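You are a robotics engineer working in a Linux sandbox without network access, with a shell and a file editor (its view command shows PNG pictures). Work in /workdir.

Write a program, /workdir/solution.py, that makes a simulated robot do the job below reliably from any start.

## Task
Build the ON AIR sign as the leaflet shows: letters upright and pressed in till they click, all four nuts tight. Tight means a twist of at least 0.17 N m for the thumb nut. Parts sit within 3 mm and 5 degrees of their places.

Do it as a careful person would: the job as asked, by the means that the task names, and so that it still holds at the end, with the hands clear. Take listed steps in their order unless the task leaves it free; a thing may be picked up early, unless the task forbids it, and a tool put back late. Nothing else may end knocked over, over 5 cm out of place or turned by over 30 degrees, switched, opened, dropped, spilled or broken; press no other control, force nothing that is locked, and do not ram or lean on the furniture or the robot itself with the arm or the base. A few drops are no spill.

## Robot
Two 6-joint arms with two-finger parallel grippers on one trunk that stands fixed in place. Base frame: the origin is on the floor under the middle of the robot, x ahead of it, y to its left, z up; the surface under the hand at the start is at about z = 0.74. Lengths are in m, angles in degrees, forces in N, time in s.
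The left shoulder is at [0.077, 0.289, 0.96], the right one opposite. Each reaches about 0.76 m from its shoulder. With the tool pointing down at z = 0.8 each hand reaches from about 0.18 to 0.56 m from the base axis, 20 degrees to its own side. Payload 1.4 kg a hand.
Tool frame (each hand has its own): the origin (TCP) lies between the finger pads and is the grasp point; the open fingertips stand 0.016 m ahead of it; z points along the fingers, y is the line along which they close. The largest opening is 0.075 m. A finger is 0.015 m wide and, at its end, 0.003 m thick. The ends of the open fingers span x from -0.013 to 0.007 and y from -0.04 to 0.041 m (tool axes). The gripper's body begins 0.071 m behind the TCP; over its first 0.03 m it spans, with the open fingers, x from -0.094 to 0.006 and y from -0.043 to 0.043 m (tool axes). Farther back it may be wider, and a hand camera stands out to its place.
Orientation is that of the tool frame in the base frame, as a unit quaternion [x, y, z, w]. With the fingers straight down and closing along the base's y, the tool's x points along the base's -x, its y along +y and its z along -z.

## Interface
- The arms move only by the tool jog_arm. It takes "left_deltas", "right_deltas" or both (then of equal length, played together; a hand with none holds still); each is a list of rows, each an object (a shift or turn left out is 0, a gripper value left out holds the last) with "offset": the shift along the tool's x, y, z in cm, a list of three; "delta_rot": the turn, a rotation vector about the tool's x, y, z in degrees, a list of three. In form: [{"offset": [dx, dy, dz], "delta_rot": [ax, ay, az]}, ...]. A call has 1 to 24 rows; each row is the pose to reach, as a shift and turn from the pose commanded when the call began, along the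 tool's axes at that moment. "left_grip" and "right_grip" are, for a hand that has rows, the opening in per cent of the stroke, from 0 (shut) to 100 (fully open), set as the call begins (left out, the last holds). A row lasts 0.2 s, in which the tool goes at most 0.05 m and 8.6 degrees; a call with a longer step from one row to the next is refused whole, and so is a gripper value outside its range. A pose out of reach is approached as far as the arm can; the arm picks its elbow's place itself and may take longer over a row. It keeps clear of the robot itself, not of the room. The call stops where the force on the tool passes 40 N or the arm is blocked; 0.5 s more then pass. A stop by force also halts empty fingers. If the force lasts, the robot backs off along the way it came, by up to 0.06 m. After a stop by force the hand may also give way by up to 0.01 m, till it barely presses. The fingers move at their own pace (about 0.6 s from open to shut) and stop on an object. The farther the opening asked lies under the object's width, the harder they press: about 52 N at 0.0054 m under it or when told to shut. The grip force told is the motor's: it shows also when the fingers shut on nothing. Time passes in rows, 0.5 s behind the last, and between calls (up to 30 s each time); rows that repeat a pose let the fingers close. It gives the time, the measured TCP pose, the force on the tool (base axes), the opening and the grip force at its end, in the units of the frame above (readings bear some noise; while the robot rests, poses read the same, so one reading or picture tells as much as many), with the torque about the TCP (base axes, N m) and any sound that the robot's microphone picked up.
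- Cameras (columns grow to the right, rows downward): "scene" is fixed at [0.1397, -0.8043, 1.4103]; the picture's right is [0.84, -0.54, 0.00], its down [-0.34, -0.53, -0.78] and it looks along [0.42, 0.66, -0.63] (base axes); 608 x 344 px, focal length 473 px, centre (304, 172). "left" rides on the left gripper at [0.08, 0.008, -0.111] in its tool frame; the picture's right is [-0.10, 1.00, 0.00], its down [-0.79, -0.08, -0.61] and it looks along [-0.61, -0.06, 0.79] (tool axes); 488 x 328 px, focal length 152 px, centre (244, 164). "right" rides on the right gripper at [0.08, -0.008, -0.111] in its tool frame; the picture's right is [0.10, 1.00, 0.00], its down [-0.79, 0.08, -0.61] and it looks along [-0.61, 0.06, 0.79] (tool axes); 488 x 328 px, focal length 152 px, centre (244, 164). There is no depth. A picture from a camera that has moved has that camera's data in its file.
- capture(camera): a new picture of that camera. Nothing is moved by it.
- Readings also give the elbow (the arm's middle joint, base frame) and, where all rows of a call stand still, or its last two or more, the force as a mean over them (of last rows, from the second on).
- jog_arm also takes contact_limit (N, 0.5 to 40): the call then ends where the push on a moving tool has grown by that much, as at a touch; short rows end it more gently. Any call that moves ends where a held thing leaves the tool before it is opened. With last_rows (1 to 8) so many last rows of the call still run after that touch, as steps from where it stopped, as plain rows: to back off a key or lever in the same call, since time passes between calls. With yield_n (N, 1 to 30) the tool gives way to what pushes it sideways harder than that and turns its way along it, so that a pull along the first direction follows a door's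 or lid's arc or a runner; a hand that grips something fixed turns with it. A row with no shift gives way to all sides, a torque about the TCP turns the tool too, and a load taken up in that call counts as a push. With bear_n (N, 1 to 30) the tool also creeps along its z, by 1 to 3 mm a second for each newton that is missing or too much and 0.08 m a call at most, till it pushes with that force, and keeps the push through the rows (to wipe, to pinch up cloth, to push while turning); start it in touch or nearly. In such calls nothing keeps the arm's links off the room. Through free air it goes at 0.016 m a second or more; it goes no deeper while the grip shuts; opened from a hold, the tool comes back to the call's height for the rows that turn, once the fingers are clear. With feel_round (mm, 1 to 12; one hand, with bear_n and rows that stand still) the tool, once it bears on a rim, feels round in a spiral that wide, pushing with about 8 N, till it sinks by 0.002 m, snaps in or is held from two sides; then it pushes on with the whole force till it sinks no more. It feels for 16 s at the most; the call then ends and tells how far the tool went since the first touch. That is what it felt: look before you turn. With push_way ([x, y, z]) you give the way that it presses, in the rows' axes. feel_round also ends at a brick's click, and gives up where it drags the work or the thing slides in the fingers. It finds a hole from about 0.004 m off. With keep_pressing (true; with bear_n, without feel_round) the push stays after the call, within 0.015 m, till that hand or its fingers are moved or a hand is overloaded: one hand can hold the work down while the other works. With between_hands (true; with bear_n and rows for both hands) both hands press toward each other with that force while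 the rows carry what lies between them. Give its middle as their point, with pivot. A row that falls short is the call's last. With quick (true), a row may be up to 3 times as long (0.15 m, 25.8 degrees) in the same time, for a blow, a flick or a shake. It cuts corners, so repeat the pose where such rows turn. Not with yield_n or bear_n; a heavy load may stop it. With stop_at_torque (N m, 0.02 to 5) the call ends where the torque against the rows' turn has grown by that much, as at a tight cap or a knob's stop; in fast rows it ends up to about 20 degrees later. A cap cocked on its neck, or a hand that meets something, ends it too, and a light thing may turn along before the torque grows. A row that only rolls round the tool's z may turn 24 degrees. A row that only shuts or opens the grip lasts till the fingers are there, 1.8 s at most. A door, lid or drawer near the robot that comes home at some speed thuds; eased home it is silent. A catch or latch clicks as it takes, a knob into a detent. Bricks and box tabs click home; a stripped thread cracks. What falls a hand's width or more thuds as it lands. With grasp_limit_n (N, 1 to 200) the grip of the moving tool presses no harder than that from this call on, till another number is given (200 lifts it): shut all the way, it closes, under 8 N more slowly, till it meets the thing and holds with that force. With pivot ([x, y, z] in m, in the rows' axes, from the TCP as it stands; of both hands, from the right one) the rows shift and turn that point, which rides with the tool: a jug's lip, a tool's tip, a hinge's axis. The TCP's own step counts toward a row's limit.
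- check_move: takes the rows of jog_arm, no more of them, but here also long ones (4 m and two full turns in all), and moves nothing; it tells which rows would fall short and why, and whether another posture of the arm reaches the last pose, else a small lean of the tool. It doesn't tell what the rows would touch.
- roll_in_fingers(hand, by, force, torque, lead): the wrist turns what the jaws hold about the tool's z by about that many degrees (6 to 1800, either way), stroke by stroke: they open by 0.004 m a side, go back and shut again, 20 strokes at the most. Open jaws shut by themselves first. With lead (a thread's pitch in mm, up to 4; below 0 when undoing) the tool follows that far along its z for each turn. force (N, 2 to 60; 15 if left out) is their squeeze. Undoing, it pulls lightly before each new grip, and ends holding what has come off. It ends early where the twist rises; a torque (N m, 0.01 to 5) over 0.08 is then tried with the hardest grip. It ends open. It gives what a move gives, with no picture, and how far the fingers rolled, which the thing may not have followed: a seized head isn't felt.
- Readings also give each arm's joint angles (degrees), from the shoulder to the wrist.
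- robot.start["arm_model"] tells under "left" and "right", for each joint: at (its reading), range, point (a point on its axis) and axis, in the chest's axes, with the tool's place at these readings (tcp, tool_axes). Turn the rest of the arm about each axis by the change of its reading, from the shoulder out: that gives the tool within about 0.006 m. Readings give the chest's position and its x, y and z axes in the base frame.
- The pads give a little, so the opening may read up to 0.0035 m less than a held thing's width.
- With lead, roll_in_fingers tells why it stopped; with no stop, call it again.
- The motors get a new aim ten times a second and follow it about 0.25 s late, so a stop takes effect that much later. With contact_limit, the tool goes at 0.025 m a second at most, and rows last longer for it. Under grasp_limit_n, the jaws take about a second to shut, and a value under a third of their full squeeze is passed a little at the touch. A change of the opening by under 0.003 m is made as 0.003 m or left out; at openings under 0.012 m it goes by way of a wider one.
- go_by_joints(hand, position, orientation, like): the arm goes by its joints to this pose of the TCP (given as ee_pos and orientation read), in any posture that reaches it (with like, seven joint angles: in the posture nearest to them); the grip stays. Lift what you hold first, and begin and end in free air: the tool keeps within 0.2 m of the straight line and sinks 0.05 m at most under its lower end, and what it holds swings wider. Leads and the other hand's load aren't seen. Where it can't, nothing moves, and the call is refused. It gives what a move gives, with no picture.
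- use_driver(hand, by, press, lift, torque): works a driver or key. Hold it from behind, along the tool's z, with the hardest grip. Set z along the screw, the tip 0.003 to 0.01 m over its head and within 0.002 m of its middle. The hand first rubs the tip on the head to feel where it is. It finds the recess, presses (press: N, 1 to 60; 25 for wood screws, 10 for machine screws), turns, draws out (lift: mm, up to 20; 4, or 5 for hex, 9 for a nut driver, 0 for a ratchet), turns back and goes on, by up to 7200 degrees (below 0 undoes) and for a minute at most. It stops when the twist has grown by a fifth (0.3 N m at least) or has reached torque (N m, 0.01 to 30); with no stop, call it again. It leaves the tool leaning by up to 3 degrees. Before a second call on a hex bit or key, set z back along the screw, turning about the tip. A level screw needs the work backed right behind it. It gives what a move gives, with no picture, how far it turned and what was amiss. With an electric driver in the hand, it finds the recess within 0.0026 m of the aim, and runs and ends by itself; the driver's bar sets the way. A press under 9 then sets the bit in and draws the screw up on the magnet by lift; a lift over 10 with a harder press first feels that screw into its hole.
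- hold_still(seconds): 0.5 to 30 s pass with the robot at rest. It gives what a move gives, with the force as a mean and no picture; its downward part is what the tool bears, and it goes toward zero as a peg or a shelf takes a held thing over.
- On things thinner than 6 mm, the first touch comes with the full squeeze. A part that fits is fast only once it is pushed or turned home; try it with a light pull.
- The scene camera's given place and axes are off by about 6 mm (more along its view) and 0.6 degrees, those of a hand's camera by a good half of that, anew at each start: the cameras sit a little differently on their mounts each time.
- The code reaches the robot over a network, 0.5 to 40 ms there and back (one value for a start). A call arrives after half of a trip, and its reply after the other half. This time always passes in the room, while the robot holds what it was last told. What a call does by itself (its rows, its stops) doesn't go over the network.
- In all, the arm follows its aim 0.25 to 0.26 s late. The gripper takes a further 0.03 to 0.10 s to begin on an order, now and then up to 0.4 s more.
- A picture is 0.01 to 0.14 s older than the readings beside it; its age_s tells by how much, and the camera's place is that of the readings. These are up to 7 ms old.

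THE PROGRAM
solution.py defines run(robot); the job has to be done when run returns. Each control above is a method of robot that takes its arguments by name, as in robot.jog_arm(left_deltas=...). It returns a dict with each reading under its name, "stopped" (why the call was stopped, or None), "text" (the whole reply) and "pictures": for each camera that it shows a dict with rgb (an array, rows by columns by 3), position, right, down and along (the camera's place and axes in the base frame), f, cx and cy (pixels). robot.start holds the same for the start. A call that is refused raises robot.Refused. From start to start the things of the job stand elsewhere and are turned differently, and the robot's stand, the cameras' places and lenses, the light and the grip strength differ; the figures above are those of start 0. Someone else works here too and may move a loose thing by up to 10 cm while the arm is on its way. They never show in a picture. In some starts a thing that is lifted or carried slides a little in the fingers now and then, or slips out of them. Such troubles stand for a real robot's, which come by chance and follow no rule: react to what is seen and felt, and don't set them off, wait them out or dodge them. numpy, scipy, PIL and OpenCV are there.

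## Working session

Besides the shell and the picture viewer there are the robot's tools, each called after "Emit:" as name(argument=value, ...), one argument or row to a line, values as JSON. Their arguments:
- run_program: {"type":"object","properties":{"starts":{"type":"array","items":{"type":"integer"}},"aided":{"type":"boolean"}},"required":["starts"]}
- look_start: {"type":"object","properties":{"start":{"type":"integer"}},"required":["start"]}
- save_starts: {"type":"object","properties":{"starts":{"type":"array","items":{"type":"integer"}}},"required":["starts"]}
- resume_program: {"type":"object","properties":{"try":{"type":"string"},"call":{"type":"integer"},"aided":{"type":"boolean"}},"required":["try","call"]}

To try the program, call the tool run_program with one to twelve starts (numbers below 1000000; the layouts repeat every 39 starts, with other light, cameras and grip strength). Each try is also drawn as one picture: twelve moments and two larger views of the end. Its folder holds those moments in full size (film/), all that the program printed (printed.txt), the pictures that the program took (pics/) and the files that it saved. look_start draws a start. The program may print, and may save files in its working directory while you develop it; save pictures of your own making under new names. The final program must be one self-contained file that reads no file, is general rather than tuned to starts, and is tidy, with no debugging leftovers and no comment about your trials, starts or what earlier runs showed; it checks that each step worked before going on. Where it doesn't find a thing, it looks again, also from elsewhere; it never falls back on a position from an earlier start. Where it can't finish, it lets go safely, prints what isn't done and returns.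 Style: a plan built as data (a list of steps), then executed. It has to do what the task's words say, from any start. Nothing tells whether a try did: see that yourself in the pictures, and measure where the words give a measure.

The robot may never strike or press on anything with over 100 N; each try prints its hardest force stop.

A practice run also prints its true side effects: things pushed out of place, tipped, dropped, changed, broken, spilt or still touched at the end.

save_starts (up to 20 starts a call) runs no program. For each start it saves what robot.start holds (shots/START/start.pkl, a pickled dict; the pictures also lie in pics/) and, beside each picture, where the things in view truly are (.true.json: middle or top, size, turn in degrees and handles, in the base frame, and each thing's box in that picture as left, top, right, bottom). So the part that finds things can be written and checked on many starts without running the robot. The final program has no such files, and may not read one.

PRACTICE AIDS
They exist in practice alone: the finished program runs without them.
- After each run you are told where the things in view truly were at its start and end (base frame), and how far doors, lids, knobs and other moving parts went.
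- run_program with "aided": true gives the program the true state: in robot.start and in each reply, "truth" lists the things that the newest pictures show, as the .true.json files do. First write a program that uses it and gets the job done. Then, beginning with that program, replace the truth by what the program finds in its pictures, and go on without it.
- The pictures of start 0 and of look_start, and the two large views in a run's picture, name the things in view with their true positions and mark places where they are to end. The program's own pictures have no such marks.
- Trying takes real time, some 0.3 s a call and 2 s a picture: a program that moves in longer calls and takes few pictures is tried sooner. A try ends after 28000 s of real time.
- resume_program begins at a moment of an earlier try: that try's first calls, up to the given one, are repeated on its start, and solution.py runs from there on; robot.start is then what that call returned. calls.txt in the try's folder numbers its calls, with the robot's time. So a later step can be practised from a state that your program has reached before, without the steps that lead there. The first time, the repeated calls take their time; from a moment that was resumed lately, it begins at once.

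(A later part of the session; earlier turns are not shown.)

```bash
cd /workdir && ls && wc -l src/*.py
```

```text
D.pkl
FE.pkl
S.pkl
__pycache__
a1.py
build.py
c0.py
core.py
dbg.py
e1.py
e2.py
f1.py
g0.py
g1.py
g2.py
g3.py
g4.py
g5.py
g6.py
k0.py
kin.py
lay.py
mkshots.py
mont.py
pics
runs
s0.py
shots
solution.py
src
start0
t1.py
t2.py
t3.py
t4.py
tab.py
v
xl.py
  259 src/a_geometry.py
  432 src/b_vision.py
  177 src/c_arm.py
  127 src/d_bench.py
   91 src/e_route.py
 1086 total
```

```bash
cd /workdir && cat src/a_geometry.py
```

```text
"""Builds the ON AIR sign: five letter tiles, four sleeves, the clear cover, four thumb nuts.

The hand cameras first calibrate both arms on the sign case and find the parts. Each part is then
picked, measured in the fingers, set on its place by sight and feel, and checked.
Poses are 4 x 4 matrices in the base frame; lengths are in metres and angles in degrees.
"""
import functools
import itertools
from dataclasses import dataclass, field

import cv2
import numpy as np
from scipy import ndimage, special
from scipy.spatial.transform import Rotation

# ---------------------------------------------------------------------------------------------
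# Poses
# ---------------------------------------------------------------------------------------------

X, Y, Z = 0, 1, 2


def turn(axis, degrees):
    """The pose (or poses) turned about one of the axes."""
    angle = np.radians(degrees)
    pose = np.zeros(np.shape(angle) + (4, 4))
    i, j = (axis + 1) % 3, (axis + 2) % 3
    pose[..., axis, axis] = pose[..., 3, 3] = 1.0
    pose[..., i, i] = pose[..., j, j] = np.cos(angle)
    pose[..., j, i], pose[..., i, j] = np.sin(angle), -np.sin(angle)
    return pose


def shift(x=0.0, y=0.0, z=0.0):
    pose = np.eye(4)
    pose[:3, 3] = x, y, z
    return pose


def frame(rotation, position):
    pose = shift(*position)
    pose[:3, :3] = rotation
    return pose


def small_motion(step):
    """The pose for three shifts followed by a rotation vector in degrees."""
    return frame(Rotation.from_rotvec(step[3:], degrees=True).as_matrix(), step[:3])


def as_step(pose):
    """The inverse of small_motion, for one pose or several."""
    rotation = Rotation.from_matrix(pose[..., :3, :3]).as_rotvec(degrees=True)
    return np.concatenate([pose[..., :3, 3], rotation], axis=-1)


def inverse(pose):
    return np.linalg.inv(pose)


def carry(pose, points):
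    """Points given in the frame of a pose (or of several), in the outer frame."""
    return np.asarray(points) @ np.swapaxes(pose[..., :3, :3], -1, -2) + (
        pose[..., None, :3, 3] if pose.ndim > 2 else pose[:3, 3])


def place_of(pose):
    return pose[..., :3, 3]


def yaw_of(pose):
    return np.degrees(np.arctan2(pose[1, 0], pose[0, 0]))


def lean_of(pose):
    """How far the z axis of a pose leans from the vertical."""
    return np.degrees(np.arccos(np.clip(pose[2, 2], -1, 1)))


def wrapped(degrees, period=360.0):
    return (degrees + period / 2) % period - period / 2


def norm(vectors):
    return np.linalg.norm(vectors, axis=-1)


def flat_gap(a, b):
    """The distance between two poses, seen from above."""
    return norm(a[:2, 3] - b[:2, 3])


def between(a, b, count):
    """Poses in even steps from a (left out) to b."""
    step = as_step(inverse(a) @ b)
    return np.array([a @ small_motion(step * (i + 1) / count) for i in range(count)])


def box_corners(low, high):
    return np.array(list(itertools.product(*zip(low, high))), float)


def circle(radius, z, count=24):
    angle = np.linspace(0, 2 * np.pi, count, endpoint=False)
    return np.c_[radius * np.cos(angle), radius * np.sin(angle), np.full(count, z)]


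def along(line, spacing):
    """Points about `spacing` apart on a polyline, and the line's direction at each."""
    points, directions = [], []
    for a, b in zip(line[:-1], line[1:]):
        count = max(1, round(norm(b - a) / spacing))
        points.append(a + np.outer((np.arange(count) + 0.5) / count, b - a))
        directions.append(np.tile((b - a) / norm(b - a), (count, 1)))
    return np.vstack(points), np.vstack(directions)


# ---------------------------------------------------------------------------------------------
# The kit. Each part's origin is under its middle; x runs along the words, y up the letters.
# ---------------------------------------------------------------------------------------------

TABLE = 0.74
CASE = box_corners((-0.180, -0.054, 0), (0.180, 0.054, 0.018))
CASE_TOP = 0.018
POCKET_FLOOR = 0.014
POCKETS = {"O": -0.116, "N": -0.064, "A": 0.012, "I": 0.064, "R": 0.116}
PADS = np.array([(x, y, 0.0143) for x in (-0.00836, 0.00836) for y in (-0.0132, 0.0132)])
PAD_WIDTH = 0.008
STUDS = [(x, y) for x in (-0.162, 0.162) for y in (0.036, -0.036)]
STUD_TOP = 0.057
STUD_RADIUS = 0.003

TILE_HEIGHT = 0.014
TILE = box_corners((-0.021, -0.026, 0), (0.021, 0.026, TILE_HEIGHT))
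TUBE_HEIGHT = 0.016
TUBE_WIDTH = 0.0052
STROKES_MM = {
    "O": [[(12 * np.cos(a), 18 * np.sin(a)) for a in np.linspace(0, 2 * np.pi, 25)]],
    "N": [[(-11, -18), (-11, 18), (11, -18), (11, 18)]],
    "A": [[(-13, -18), (0, 18), (13, -18)], [(-8.5, -6), (8.5, -6)]],
    "I": [[(0, -18), (0, 18)], [(-8, 18), (8, 18)], [(-8, -18), (8, -18)]],
    "R": [[(-11, -18), (-11, 18), (2, 18), (8, 15.5), (11, 9), (8, 2), (2, -1), (-11, -1)],
          [(-1, -1), (11, -18)]],
}
STROKES = {letter: [np.c_[np.array(line) / 1000, np.full(len(line), TUBE_HEIGHT)] for line in lines]
           for letter, lines in STROKES_MM.items()}
SAME_UPSIDE_DOWN = "ONI"
LETTER_COLOURS = {"O": (0.95, 0.37, 0.37), "N": (1.05, 0.65, 0.35), "A": (1.12, 1.03, 0.42),
                  "I": (0.43, 0.87, 0.52), "R": (0.40, 0.68, 1.09)}
BRASS = (1.0, 0.65, 0.15)


@dataclass(frozen=True)
class Ring:
    """A round part with a bore; below `waist` it narrows to a collar."""
    radius: float
    height: float
    bore: float
    waist: float = 0.0


RINGS = {"sleeve": Ring(0.009, 0.020, 0.0035), "nut": Ring(0.0123, 0.015, 0.003, 0.004)}

COVER_THICKNESS = 0.005
COVER = box_corners((-0.180, -0.054, -COVER_THICKNESS / 2), (0.180, 0.054, COVER_THICKNESS / 2))
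COVER_IN_STAND = shift(z=0.062) @ turn(X, 90)
COVER_SEAT = CASE_TOP + RINGS["sleeve"].height
NUT_SEAT = COVER_SEAT + COVER_THICKNESS
STAND = box_corners((-0.102, -0.028, 0), (0.102, 0.028, 0.024))

# ---------------------------------------------------------------------------------------------
# The arms as built. Joints: base, shoulder, elbow, wrist pitch, wrist yaw, wrist roll.
# ---------------------------------------------------------------------------------------------

SIDES = {"left": 1.0, "right": -1.0}
UPPER_ARM, FOREARM, WRIST, HAND = (0, 0, 0.264), (0.245, 0, 0.06), (0, 0, -0.074), (-0.044, 0, -0.1663)
JOINT_LOW = np.array([-100.0, -88, 19, -88, 2, -118])
JOINT_HIGH = np.array([100.0, 118, 175, 88, 178, 118])
DOWN = turn(Y, 180)
FINGERTIP = 0.016
STROKE = 0.075


def foot_of(side):
    return np.array([0.06, 0.3 * side, 0.96])


def forward(side, joints):
    """The tool pose, and the places of shoulder, elbow, wrist pitch and wrist yaw."""
    q = np.moveaxis(np.asarray(joints, float), -1, 0)
    shoulder = shift(*foot_of(side)) @ turn(Z, -side * q[0]) @ shift(0.02)
    elbow = shoulder @ turn(Y, q[1]) @ shift(*UPPER_ARM)
    pitch = elbow @ turn(Y, q[2] - 90) @ shift(*FOREARM)
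    yaw = pitch @ turn(Y, q[3] - 90) @ shift(*WRIST)
    tool = yaw @ turn(X, side * (q[4] - 90)) @ turn(Z, side * q[5]) @ shift(*HAND) @ DOWN
    return tool, np.stack([place_of(link) for link in (shoulder, elbow, pitch, yaw)], axis=-2)


def backward(side, tool):
    """The joint angles for a tool pose (or several); NaN where it is out of reach."""
    wrist = tool @ DOWN @ inverse(shift(*HAND))
    x, y, z = np.moveaxis(place_of(wrist) - foot_of(side), -1, 0)
    heading = np.degrees(np.arctan2(y, x))
    local = turn(Z, -heading) @ wrist
    yaw = np.arcsin(np.clip(-local[..., 1, 2], -1, 1))
    pitch = np.arctan2(local[..., 0, 2], local[..., 2, 2])
    roll = np.arctan2(local[..., 1, 0], local[..., 1, 1])
    out, up = np.hypot(x, y) - 0.02 - WRIST[2] * np.sin(pitch), z - WRIST[2] * np.cos(pitch)
    upper, fore = norm(UPPER_ARM), norm(FOREARM)
    cosine = (out ** 2 + up ** 2 - upper ** 2 - fore ** 2) / (2 * upper * fore)
    bend = np.arccos(np.where(np.abs(cosine) < 1, cosine, np.nan))
    shoulder = np.degrees(np.arctan2(out, up) - np.arctan2(fore * np.sin(bend), upper + fore * cosine))
    elbow = np.degrees(bend + np.arctan2(FOREARM[2], FOREARM[0]))
    return np.stack([-side * heading, shoulder, elbow, np.degrees(pitch) - shoulder - elbow + 180,
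                     90 + side * np.degrees(yaw), side * np.degrees(roll)], axis=-1)


def joint_room(joints):
    """Degrees left to the nearest joint limit; negative where a pose cannot be reached."""
    room = np.minimum(joints - JOINT_LOW, JOINT_HIGH - joints).min(axis=-1)
    return np.nan_to_num(room, nan=-99.0)


def gravity_load(side, joints):
    """The torque of the arm's own weight on each joint, roughly."""
    tool, links = forward(side, joints)
    shoulder, elbow, pitch, yaw = np.moveaxis(links, -2, 0)
    middles = [(shoulder + elbow) / 2, (elbow + pitch) / 2, (pitch + yaw) / 2, yaw + 0.06 * tool[..., :3, 2]]
    weights = [11.8, 9.8, 3.9, 8.8]
    heading = turn(Z, -side * np.asarray(joints)[..., 0])
    outward, across = heading[..., :3, 0], heading[..., :3, 1]
    load = np.zeros(np.shape(joints))
    for joint, pivot in enumerate((shoulder, elbow, pitch)):
        lever = sum(w * (middle - pivot) for w, middle in zip(weights[joint:], middles[joint:]))
        load[..., joint + 1] = (lever * outward).sum(-1)
    yaw_axis = np.cross(across, (pitch - yaw) / norm(WRIST))
    load[..., 4] = side * (np.cross(middles[3] - yaw, (0, 0, -weights[3])) * yaw_axis).sum(-1)
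    return load


def camera_mount(side):
    """Where the hand camera is meant to sit in the tool frame."""
    right, down, ahead = (-0.0973 * side, 0.9953, 0), (-0.787, -0.0768 * side, -0.6122), (-0.6094, -0.0598 * side, 0.7906)
    return frame(Rotation.from_matrix(np.array([right, down, ahead]).T).as_matrix(), (0.0803, 0.0079 * side, -0.1106))


# A finger's outline in the tool frame, with y counted outward from its gripping face.
FINGER_FRONT = np.array([(5.9, 3.5, 10), (6.2, 4.7, 2), (5.2, 7.4, -9), (6.5, 8.9, -17), (6.0, 14.5, -29),
                         (6.0, 20.8, -44)]) / 1000
FINGER_BACK = np.array([(-6.3, 0.2, 14), (-11.7, 0.2, 8), (-18.4, 0.2, 0), (-29.4, 1.0, -12),
                        (-39.8, 1.7, -23.5)]) / 1000
FINGER = np.array([(-8, 0, 17), (5, 0, 17), (-8, 3, 17), (5, 3, 17), (6, 22, -43), (6, 26, -71), (6, 0, -71),
                   (-94, 0, -71), (-94, 26, -71)]) / 1000
GRIPPER_BODY = box_corners((-0.094, -0.043, -0.101), (0.007, 0.043, -0.060))


def on_finger(points, sign, opening):
    """Points of a finger's outline in the tool frame, for the finger on one side."""
    return (points + (0, opening / 2, 0)) * (1, sign, 1)
```

```bash
cd /workdir && cat src/b_vision.py
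```

```text
# ---------------------------------------------------------------------------------------------
# Pictures, and fitting the outline of a known thing to them
# ---------------------------------------------------------------------------------------------

class View:
    """A hand camera's picture, white-balanced on the table, and the pose it was taken from."""

    def __init__(self, picture, camera, tool, opening, joints=None, slack=0.0):
        self.camera, self.tool, self.opening, self.joints, self.slack = camera, tool, opening, joints, slack
        self.focus = picture["f"]
        self.centre = np.array([picture["cx"], picture["cy"]]) - 0.5
        raw = np.asarray(picture["rgb"], np.float32)
        self.height, self.width = raw.shape[:2]
        self.gripper = np.zeros(raw.shape[:2], np.uint8)
        for shape in [on_finger(FINGER, sign, opening) for sign in (-1, 1)] + [GRIPPER_BODY]:
            self.blot(self.gripper, carry(tool, shape))
        self.rgb = raw / self.table_colour(raw)
        self.grey = self.rgb.mean(axis=2)

    def table_colour(self, raw):
        grid = np.mgrid[0.2:0.72:0.01, -0.6:0.6:0.01, TABLE:TABLE + 0.001].reshape(3, -1).T
        pixels = self.project(grid)
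        pixels = pixels[self.sees(pixels, self.gripper)]
        colours = self.sample(raw, pixels) if len(pixels) > 30 else raw[::4, ::4].reshape(-1, 3)
        low, high = np.percentile(colours.min(axis=1), (60, 90))
        bright = (colours.min(axis=1) >= low) & (colours.min(axis=1) <= high)
        return np.maximum(np.median(colours[bright], axis=0), 40).astype(np.float32)

    def project(self, points):
        local = (np.asarray(points) - place_of(self.camera)) @ self.camera[:3, :3]
        depth = local[..., 2:]
        pixels = np.clip(local[..., :2] / np.maximum(depth, 1e-4) * self.focus, -1e4, 1e4) + self.centre
        return np.where(depth > 0.01, pixels, -1e4)

    def on_plane(self, pixel, z):
        ray = self.camera[:3, :3] @ np.append((pixel - self.centre) / self.focus, 1)
        return place_of(self.camera) + ray * (z - self.camera[2, 3]) / ray[2]

    def sees(self, pixels, hidden, border=2):
        column, row = np.moveaxis(np.rint(pixels).astype(int), -1, 0)
        inside = (column >= border) & (column < self.width - border) & (row >= border) & (row < self.height - border)
        return inside & (hidden[row.clip(0, self.height - 1), column.clip(0, self.width - 1)] == 0)

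    def sharpness(self, point):
        """Pixels per millimetre on a level surface at a point, in the worse direction."""
        pixels = self.project(point + np.array([(0, 0, 0), (1e-3, 0, 0), (0, 1e-3, 0)]))
        return np.linalg.svd(pixels[1:] - pixels[0], compute_uv=False)[1]

    def blot(self, mask, corners, border=2):
        """Marks a convex thing in a mask."""
        pixels = self.project(corners)
        if pixels.min() > -5e3:
            hull = cv2.convexHull(np.rint(pixels).astype(np.int32))
            cv2.fillConvexPoly(mask, hull, 1)
            cv2.polylines(mask, [hull], True, 1, 2 * border + 1)

    def hiding(self, shapes):
        """The mask of what the gripper and these convex things hide."""
        mask = self.gripper.copy()
        for corners in shapes:
            self.blot(mask, corners)
        return mask

    @staticmethod
    def sample(image, pixels):
        flat = pixels.reshape(-1, 2).astype(np.float32)
        rows = np.resize(flat, (len(flat) // 1024 + 1, 1024, 2))
        values = cv2.remap(image, rows, None, cv2.INTER_CUBIC, borderMode=cv2.BORDER_REPLICATE)
        return values.reshape((-1,) + image.shape[2:])[:len(flat)].reshape(pixels.shape[:-1] + image.shape[2:])

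    def colour(self, rgb):
        """How strongly each pixel shows a colour; greys give zero."""
        direction = np.array(rgb, np.float32) - np.mean(rgb, dtype=np.float32)
        return self.rgb @ (direction / (direction @ direction))

    def tint(self):
        """The blue-green cast that the cover gives to what lies behind it."""
        return (self.rgb[..., 1] - self.rgb[..., 0]) / (self.rgb[..., 1] + self.rgb[..., 0] + 0.2) * 10


@dataclass
class Marks:
    """Points on lines of a thing, in its own frame. A line of no width is an edge that is bright on
    the right of its direction; one with a width is a bright stripe."""
    points: np.ndarray
    directions: np.ndarray
    image: np.ndarray
    hidden: np.ndarray
    width: float = 0.0
    contrast: float = 0.15
    noise: float = 0.5


def outline(view, pose, corners, image, hidden, spacing, **options):
    """Marks round the silhouette of a convex thing that is brighter than what lies behind it."""
    order = cv2.convexHull(view.project(carry(pose, corners)).astype(np.float32), returnPoints=False).ravel()
    return Marks(*along(corners[np.append(order, order[0])], spacing), image, hidden, **options)


def letter_marks(view, letter, hidden, offset=(0, 0, 0)):
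    """Marks along a letter's tubes, clear of where they meet."""
    lines = [along(line, 0.003) for line in STROKES[letter]]
    points, directions = (np.vstack(part) for part in zip(*lines))
    offsets = points[None] - points[:, None]
    across = norm(np.cross(offsets, directions[:, None]))
    alone = ~((norm(offsets) < 1.4 * TUBE_WIDTH) & (across > 0.5 * TUBE_WIDTH)).any(axis=1)
    return Marks(points[alone] + offset, directions[alone], view.colour(LETTER_COLOURS[letter]), hidden,
                 width=TUBE_WIDTH)


def measure(view, pose, marks, reach):
    """Looks across each mark for its line. Returns the marks' points that are in view, their normals
    in the picture, where along the normal the line lies, and whether one was there."""
    points = carry(pose, marks.points)
    directions = marks.directions @ pose[:3, :3].T
    pixels = view.project(points)
    tangents = view.project(points + 1e-3 * directions) - pixels
    tangents /= norm(tangents)[:, None] + 1e-9
    normals = tangents[:, ::-1] * (-1, 1)
    sideways = np.cross(directions, pose[:3, 2]) * marks.width / 2
    half = np.abs(((view.project(points + sideways) - pixels) * normals).sum(axis=1))
    keep = np.ones(len(points), bool)
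    for sign in (-1, 0, 1):
        keep &= view.sees(pixels + sign * normals * (half + 1)[:, None], marks.hidden)
    pixels, tangents, normals, half = pixels[keep], tangents[keep], normals[keep], half[keep]
    steps = np.arange(-2 * reach - 1, 2 * reach + 2) / 2

    def slope(offset):
        distances = (steps + offset[:, None])[..., None, None] * normals[:, None, None]
        strip = pixels[:, None, None] + distances + np.array([-0.7, 0, 0.7])[:, None] * tangents[:, None, None]
        return sum(weight * view.sample(marks.image, strip + gap * normals[:, None, None]).mean(axis=2)
                   for gap, weight in ((-1.3, -0.5), (-0.6, -0.5), (0.6, 0.5), (1.3, 0.5)))

    if not keep.any():
        return marks.points[keep], normals, np.zeros(0), np.zeros(0, bool)
    half = np.maximum(half, 0.9) if marks.width else half
    response = (slope(-half) - slope(half)) / 2 if marks.width else slope(half)
    best = (response * np.exp(-0.5 * (steps / (1.2 * reach)) ** 2))[:, 1:-1].argmax(axis=1) + 1
    rows = np.arange(len(best))
    for _ in range(2):
        best = (best + np.argmax([response[rows, best + k] for k in (-1, 0, 1)], axis=0) - 1).clip(1, len(steps) - 2)
    before, peak, after = (response[rows, best + k] for k in (-1, 0, 1))
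    offset = steps[best] + 0.25 * (after - before) / np.maximum(2 * peak - before - after, 1e-6)
    found = (peak > marks.contrast) & (peak >= before) & (peak >= after)
    return marks.points[keep], normals, (pixels * normals).sum(axis=1) + np.where(found, offset, 0), found


@dataclass
class Fit:
    """A fitted pose, what the picture tells of it (in its own axes), and per group of marks how many
    were in view and how many of those agree."""
    pose: np.ndarray
    information: np.ndarray
    seen: np.ndarray
    agreed: np.ndarray

    def share(self, groups=slice(None)):
        return self.agreed[groups].sum() / max(self.seen[groups].sum(), 1)


def spread(shift_sigma, turn_sigma):
    """The covariance of a pose from standard deviations along and about its axes."""
    return np.diag(np.r_[np.broadcast_to(shift_sigma, 3), np.broadcast_to(turn_sigma, 3)] ** 2.0)


def fit_pose(view, marks_at, start, covariance, reaches=(4, 2, 1.5)):
    """Moves a thing from its expected pose until its marks lie on the lines in the picture."""
    pose, prior = start, inverse(covariance)
    probes = np.array([1e-5] * 3 + [1e-2] * 3)
    for reach in reaches:
        groups = marks_at(pose, reach)
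        measured = [measure(view, pose, marks, reach) for marks in groups]
        points, normals, targets, found = (np.concatenate(part) for part in zip(*measured))
        group = np.repeat(np.arange(len(groups)), [len(part[0]) for part in measured])
        noise = np.array([marks.noise for marks in groups])[group]

        def errors(at):
            return targets - (view.project(carry(at, points)) * normals).sum(axis=1)

        for scale in (reach, reach / 2, reach / 4, reach / 4):
            error = errors(pose)
            slopes = np.array([error - errors(pose @ small_motion(step)) for step in np.diag(probes)]).T / probes
            weights = found / noise ** 2 / (1 + (error / max(scale, 0.4)) ** 2) ** 2
            information = slopes.T @ (slopes * weights[:, None])
            pull = slopes.T @ (weights * error) - prior @ as_step(inverse(start) @ pose)
            pose = pose @ small_motion(np.linalg.solve(information + prior, pull))
    agreed = found & (np.abs(errors(pose)) < 0.8)
    return Fit(pose, information, np.bincount(group, minlength=len(groups)),
               np.bincount(group[agreed], minlength=len(groups)))


def fit_fingers(view, covariance):
    """Where the fingers truly are, as seen by their own camera."""
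    nothing = np.zeros_like(view.gripper)
    marks = []
    for sign in (-1, 1):
        for line, way in ((FINGER_FRONT, -sign), (FINGER_BACK, sign)):
            marks.append(Marks(*along(on_finger(line, sign, view.opening)[::way], 0.003), view.grey, nothing))
    return fit_pose(view, lambda pose, reach: marks, view.tool, covariance, (8, 4, 2, 1.5))


def fit_tile(view, letter, start, covariance, reaches=(4, 2, 1.5), body=True):
    """The first group of marks is the letter, the second the dark body against the table."""
    tubes, darkness = letter_marks(view, letter, view.gripper), -view.grey

    def marks_at(pose, reach):
        hidden = view.hiding([carry(pose, np.vstack(STROKES[letter]))])
        return [tubes] + [outline(view, pose, TILE, darkness, hidden, 0.004, contrast=0.2)] * body

    return fit_pose(view, marks_at, start, covariance, reaches)


@dataclass
class Painting:
    """A ring's fitted pose, the colours of its bore, top and wall as shares of the background's, that
    background's colour, and the share of the contrast that these four leave unexplained."""
    pose: np.ndarray
    bore: np.ndarray
    top: np.ndarray
    wall: np.ndarray
    ground: np.ndarray
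    unexplained: float


def fit_ring(view, kind, start, sigma, hidden, margin=0.005):
    """Shifts a ring until four flat colours best explain the pixels within `margin` of it. `sigma` is
    how far it may be off along its own axes. Returns None where it is hidden."""
    ring, offset = RINGS[kind], np.zeros(3)
    outer = view.project(carry(start, np.vstack([circle(ring.radius + 0.009, z, 8) for z in (0, ring.height)])))
    low, high = np.floor(outer.min(axis=0)).astype(int), np.ceil(outer.max(axis=0)).astype(int) + 1
    if (high - low).max() > 200 or not view.sees(view.project(carry(start, (0, 0, ring.height))), hidden):
        return None
    pixels = np.stack(np.meshgrid(*(np.arange(a, b) for a, b in zip(low, high))), axis=-1)
    camera, visible = inverse(start) @ view.camera, view.sees(pixels, hidden)
    rays = np.dstack([(pixels - view.centre) / view.focus, np.ones(pixels.shape[:2])]) @ camera[:3, :3].T

    def within(radius, distance):
        return special.ndtr((radius - distance) / (0.8 * np.hypot(*np.gradient(distance)) + 1e-9))

    def shares(at):
        eye = place_of(camera) - at
        top, foot = (eye[:2] + rays[..., :2] * (z - eye[2]) / rays[..., 2:] for z in (ring.height, ring.waist))
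        down = foot - top
        nearest = norm(top + down * np.clip(-(top * down).sum(-1) / ((down ** 2).sum(-1) + 1e-12), 0, 1)[..., None])
        bore, face, body = within(ring.bore, norm(top)), within(ring.radius, norm(top)), within(ring.radius, nearest)
        near = within(ring.radius + margin, nearest if margin > 0 else norm(top)) > 0.3
        return np.stack([bore, face - bore, (body - face).clip(0), 1 - body], axis=-1), near

    for _ in range(6):
        parts, near = shares(offset)
        use = near & visible
        if use.sum() < max(0.4 * near.sum(), 12):
            return None
        parts, rgb = parts[use], view.rgb[pixels[use][:, 1], pixels[use][:, 0]]
        mean = rgb.mean(axis=0)
        colours = mean + np.linalg.solve(parts.T @ parts + 0.05 * np.eye(4), parts.T @ (rgb - mean))
        error = (rgb - parts @ colours).ravel()
        slopes = np.array([((shares(offset + step)[0][use] - parts) @ colours).ravel() for step in 1e-4 * np.eye(3)]) / 1e-4
        weighted = slopes / (error ** 2 + 2 * error.var() + 1e-4) / 3
        prior = 1 / np.broadcast_to(sigma, 3) ** 2
        offset = offset + np.linalg.solve(weighted @ slopes.T + np.diag(prior), weighted @ error - prior * offset)
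    bore, top, wall = colours[:3] / np.maximum(colours[3], 0.05)
    return Painting(start @ shift(*offset), bore, top, wall, colours[3], error.var() / (rgb - mean).var())


def is_ring(kind, painting):
    """Whether a painting shows a ring of this kind against the table."""
    if painting is None or painting.ground.min() < 0.5 or np.ptp(painting.ground) > 0.13 * painting.ground.max():
        return False
    bore, top, wall = painting.bore, painting.top, painting.wall
    if kind == "nut":
        return painting.unexplained < 0.45 and 26 < hue_of(top) < 85 and np.ptp(top) > 0.22
    return painting.unexplained < 0.4 and bore.mean() < 0.75 * top.mean() and top.mean() > 0.45 and (
        np.ptp(top) < 0.3 * top.max() and (wall.mean() > 0.4 or top.mean() > 1))


def fit_case(view, start, covariance, letters, others, reaches):
    """The first group of marks is the case's outline. One for each pocket follows: its gold pads, or
    its tile if it is among `letters`. `others` are the corners of things that may hide them."""
    darkness, gold, hidden = -view.grey, view.rgb[..., 0].copy(), view.hiding(others)
    crossing = np.repeat(np.eye(3)[:2], len(PADS), axis=0)
    tubes = {letter: letter_marks(view, letter, hidden, (POCKETS[letter], 0, POCKET_FLOOR)) for letter in letters}

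    def marks_at(pose, reach):
        tiles = [carry(pose @ shift(POCKETS[letter], 0, POCKET_FLOOR), TILE) for letter in letters]
        behind = view.hiding(others + tiles)
        marks = [outline(view, pose, CASE, darkness, behind, 0.008, contrast=0.2, noise=0.7)]
        for letter, x in POCKETS.items() if reach <= 4 else ():
            pads = Marks(np.tile(PADS + (x, 0, 0), (2, 1)), crossing, gold, behind, PAD_WIDTH, noise=0.15)
            marks.append(tubes.get(letter, pads))
        return marks

    return fit_pose(view, marks_at, start, covariance, reaches)


class Plan:
    """A view redrawn from above on a level plane; rows run along x and columns along y."""

    def __init__(self, view, z, cell, low=(0.12, -0.72), high=(0.88, 0.72)):
        self.view, self.z, self.cell, self.low = view, z, cell, np.array(low)
        x, y = np.meshgrid(*(np.arange(a, b, cell, np.float32) for a, b in zip(low, high)), indexing="ij")
        self.pixels = view.project(np.stack([x, y, np.full_like(x, z)], axis=-1)).astype(np.float32)
        self.seen = view.sees(self.pixels, view.gripper)

    def draw(self, image):
        return cv2.remap(image, self.pixels, None, cv2.INTER_LINEAR, borderMode=cv2.BORDER_REPLICATE)

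    def pose(self, index, yaw=0.0):
        """The pose on the table under a cell."""
        return shift(*(self.low + self.cell * np.array(index)), TABLE) @ turn(Z, yaw)


def stencil(reach, cell, yaw=0.0):
    """The cells of a square round a thing's middle, as x and y in the thing's turned frame."""
    steps = np.arange(-round(reach / cell), round(reach / cell) + 1) * cell
    x, y = np.meshgrid(steps, steps, indexing="ij")
    c, s = np.cos(np.radians(yaw)), np.sin(np.radians(yaw))
    return c * x + s * y, c * y - s * x


def mean_under(image, mask):
    """The mean of an image under a mask, for every place of the mask."""
    return cv2.filter2D(image, -1, (mask / mask.sum()).astype(np.float32), borderType=cv2.BORDER_CONSTANT)


def find_case(view, doubt, letters=""):
    """Searches a picture for the case, a dark oblong with bright table round it. `doubt` is how far
    the camera's pose may be off, as a share of its worst."""
    plan = Plan(view, TABLE + CASE_TOP / 2, 0.006)
    dark = (np.clip((0.55 - plan.draw(view.grey)) / 0.15, -1, 1) * plan.seen).astype(np.float32)
    guesses = []
    for yaw, scale in itertools.product(range(0, 180, 5), (1 - 0.12 * doubt, 1, 1 + 0.12 * doubt)):
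        x, y = stencil(0.24, plan.cell, yaw)
        outside = np.maximum(np.abs(x) - CASE[-1, 0] * scale, np.abs(y) - CASE[-1, 1] * scale)
        score = mean_under(dark, outside < 0) - mean_under(dark, (outside > 0.006) & (outside < 0.03))
        index = np.unravel_index(score.argmax(), score.shape)
        guesses.append((score.max(), plan.pose(index, yaw)))
    pose = max(guesses, key=lambda guess: guess[0])[1]
    covariance = spread((0.02, 0.02, 0.001 + 0.03 * doubt), (0.3 + 4 * doubt, 0.3 + 4 * doubt, 5))
    fits = [fit_case(view, pose @ turn(Z, flip), covariance, letters, [], (12, 8, 5, 3, 2, 1.5)) for flip in (0, 180)]
    worse, better = sorted(fits, key=lambda fit: fit.agreed[1:].sum())
    return better if better.agreed[1:].sum() >= max(14, worse.agreed[1:].sum() + 6) and better.share() > 0.6 else None


def hue_of(rgb):
    red, green, blue = np.moveaxis(np.asarray(rgb), -1, 0)
    return np.degrees(np.arctan2(np.sqrt(3) * (green - blue), 2 * red - green - blue))


def peaks(score, least, spacing, most):
    """The cells of the highest local maxima."""
    top = (score > least) & (score >= cv2.dilate(score, np.ones((2 * spacing + 1,) * 2, np.uint8)))
    return np.argwhere(top)[np.argsort(-score[top])[:most]]


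@functools.lru_cache(None)
def letter_stencil(letter, cell, yaw):
    x, y = stencil(0.024, cell, yaw)
    strokes = np.vstack([along(line, 0.001)[0] for line in STROKES[letter]])
    gap = np.hypot(x[..., None] - strokes[:, 0], y[..., None] - strokes[:, 1]).min(axis=-1)
    return np.exp(-0.5 * (gap / (0.55 * TUBE_WIDTH)) ** 2).astype(np.float32)


def find_tiles(view, letters, hidden):
    """The tiles of these letters that lie on the table clear of `hidden`, as (letter, pose) pairs."""
    plan, found = Plan(view, TABLE + TUBE_HEIGHT, 0.002), []
    rgb, disc = plan.draw(view.rgb), np.hypot(*stencil(0.024, plan.cell)) < 0.024
    hue, vivid = hue_of(rgb), view.sees(plan.pixels, hidden) & (np.ptp(rgb, axis=2) > 0.16)
    dark = mean_under((rgb.min(axis=2) < 0.42).astype(np.float32), disc)
    for letter in letters:
        own = vivid & (np.abs(wrapped(hue - hue_of(LETTER_COLOURS[letter]))) < (40 if letter in "IR" else 16))
        share = cv2.GaussianBlur(mean_under(own.astype(np.float32), disc), (0, 0), 2)
        around = mean_under(own.astype(np.float32), np.abs(np.hypot(*stencil(0.05, plan.cell)) - 0.042) < 0.007)
        colour = np.pad(plan.draw(view.colour(LETTER_COLOURS[letter])), 20)
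        for row, column in peaks((share - 2 * around) * (dark > 0.25), 0.08, 12, 4):
            matches = np.array([cv2.matchTemplate(colour[row + 3:row + 38, column + 3:column + 38],
                                                  letter_stencil(letter, plan.cell, yaw), cv2.TM_CCOEFF_NORMED)
                                for yaw in range(0, 360, 10)])
            turns, down, across = np.unravel_index(matches.argmax(), matches.shape)
            if matches.max() > 0.62:
                guess = plan.pose((row + down - 5, column + across - 5), 10 * turns)
                fit = fit_tile(view, letter, guess, spread((0.004, 0.004, 0.001), (0.3, 0.3, 8)), (2.5, 2, 1.5))
                if fit.agreed[0] >= 0.55 * len(letter_marks(view, letter, None).points) and fit.agreed[1] >= 8:
                    found.append((letter, fit.pose))
                    break
    return found


def find_rings(view, kind, hidden):
    """The rings of a kind that stand on the table clear of `hidden`, as (kind, pose) pairs."""
    ring, found = RINGS[kind], []
    plan = Plan(view, TABLE + ring.height, 0.0015)
    radius = np.hypot(*stencil(0.024, plan.cell))
    bright = mean_under((plan.draw(view.rgb).min(axis=2) > 0.55) + np.float32(0.5) * ~plan.seen, radius > 0.016)
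    if kind == "nut":
        brass = plan.draw(view.colour(BRASS)).clip(0, 0.5)
        score = mean_under(brass, (radius > ring.bore) & (radius < ring.radius)) - mean_under(brass, radius > 0.018)
    else:
        light, radius = plan.draw(view.grey), np.hypot(*stencil(0.009, plan.cell))
        sectors = [(radius > 0.005) & (radius < 0.009) & (stencil(0.009, plan.cell, yaw)[0] > 0.005) for yaw in range(0, 360, 60)]
        score = np.min([mean_under(light, sector) for sector in sectors], axis=0) - mean_under(light, radius < 0.002)
    for index in peaks(score * view.sees(plan.pixels, hidden), 0.1 if kind == "nut" else 0.03, 8, 40):
        if view.sharpness(place_of(plan.pose(index))) > 0.22 and bright[tuple(index)] > 0.5:
            painting = fit_ring(view, kind, plan.pose(index), (0.003, 0.003, 1e-5), hidden)
            if is_ring(kind, painting) and all(flat_gap(painting.pose, other) > ring.radius for _, other in found):
                found.append((kind, painting.pose))
    return found


def fit_cover(view, start, covariance, others, reaches):
    """Fits the cover by its outline against the table."""
    shade, hidden = -view.rgb[..., 0], view.hiding(others)
    return fit_pose(view, lambda pose, reach: [outline(view, pose, COVER, shade, hidden, 0.008, contrast=0.07)],
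                    start, covariance, reaches)


def find_stand(views):
    """The pose of the stand, from where the views agree on an upright sheet of the cover's tint."""
    layers = []
    for height in (0.025, 0.05, 0.075, 0.1, 0.135):
        plans = [Plan(view, TABLE + height, 0.005) for view in views]
        votes = sum(np.clip(plan.draw(plan.view.tint()) / 0.4, 0, 1) * plan.seen for plan in plans)
        layers.append((votes / (sum(plan.seen for plan in plans) + 0.5)).astype(np.float32))
    sheet, guesses = np.mean(layers[:-1], axis=0) + np.min(layers[:-1], axis=0) - layers[-1], []
    for yaw in range(0, 180, 3):
        x, y = np.abs(stencil(0.22, plans[0].cell, yaw))
        score = mean_under(sheet, (y < 0.004) & (x < 0.18)) - 0.4 * mean_under(sheet, (y < 0.004) & (np.abs(x - 0.2) < 0.02))
        guesses.append((score.max(), plans[0].pose(np.unravel_index(score.argmax(), score.shape), yaw)))
    score, pose = max(guesses, key=lambda guess: guess[0])
    return pose if score > 0.35 else None
```

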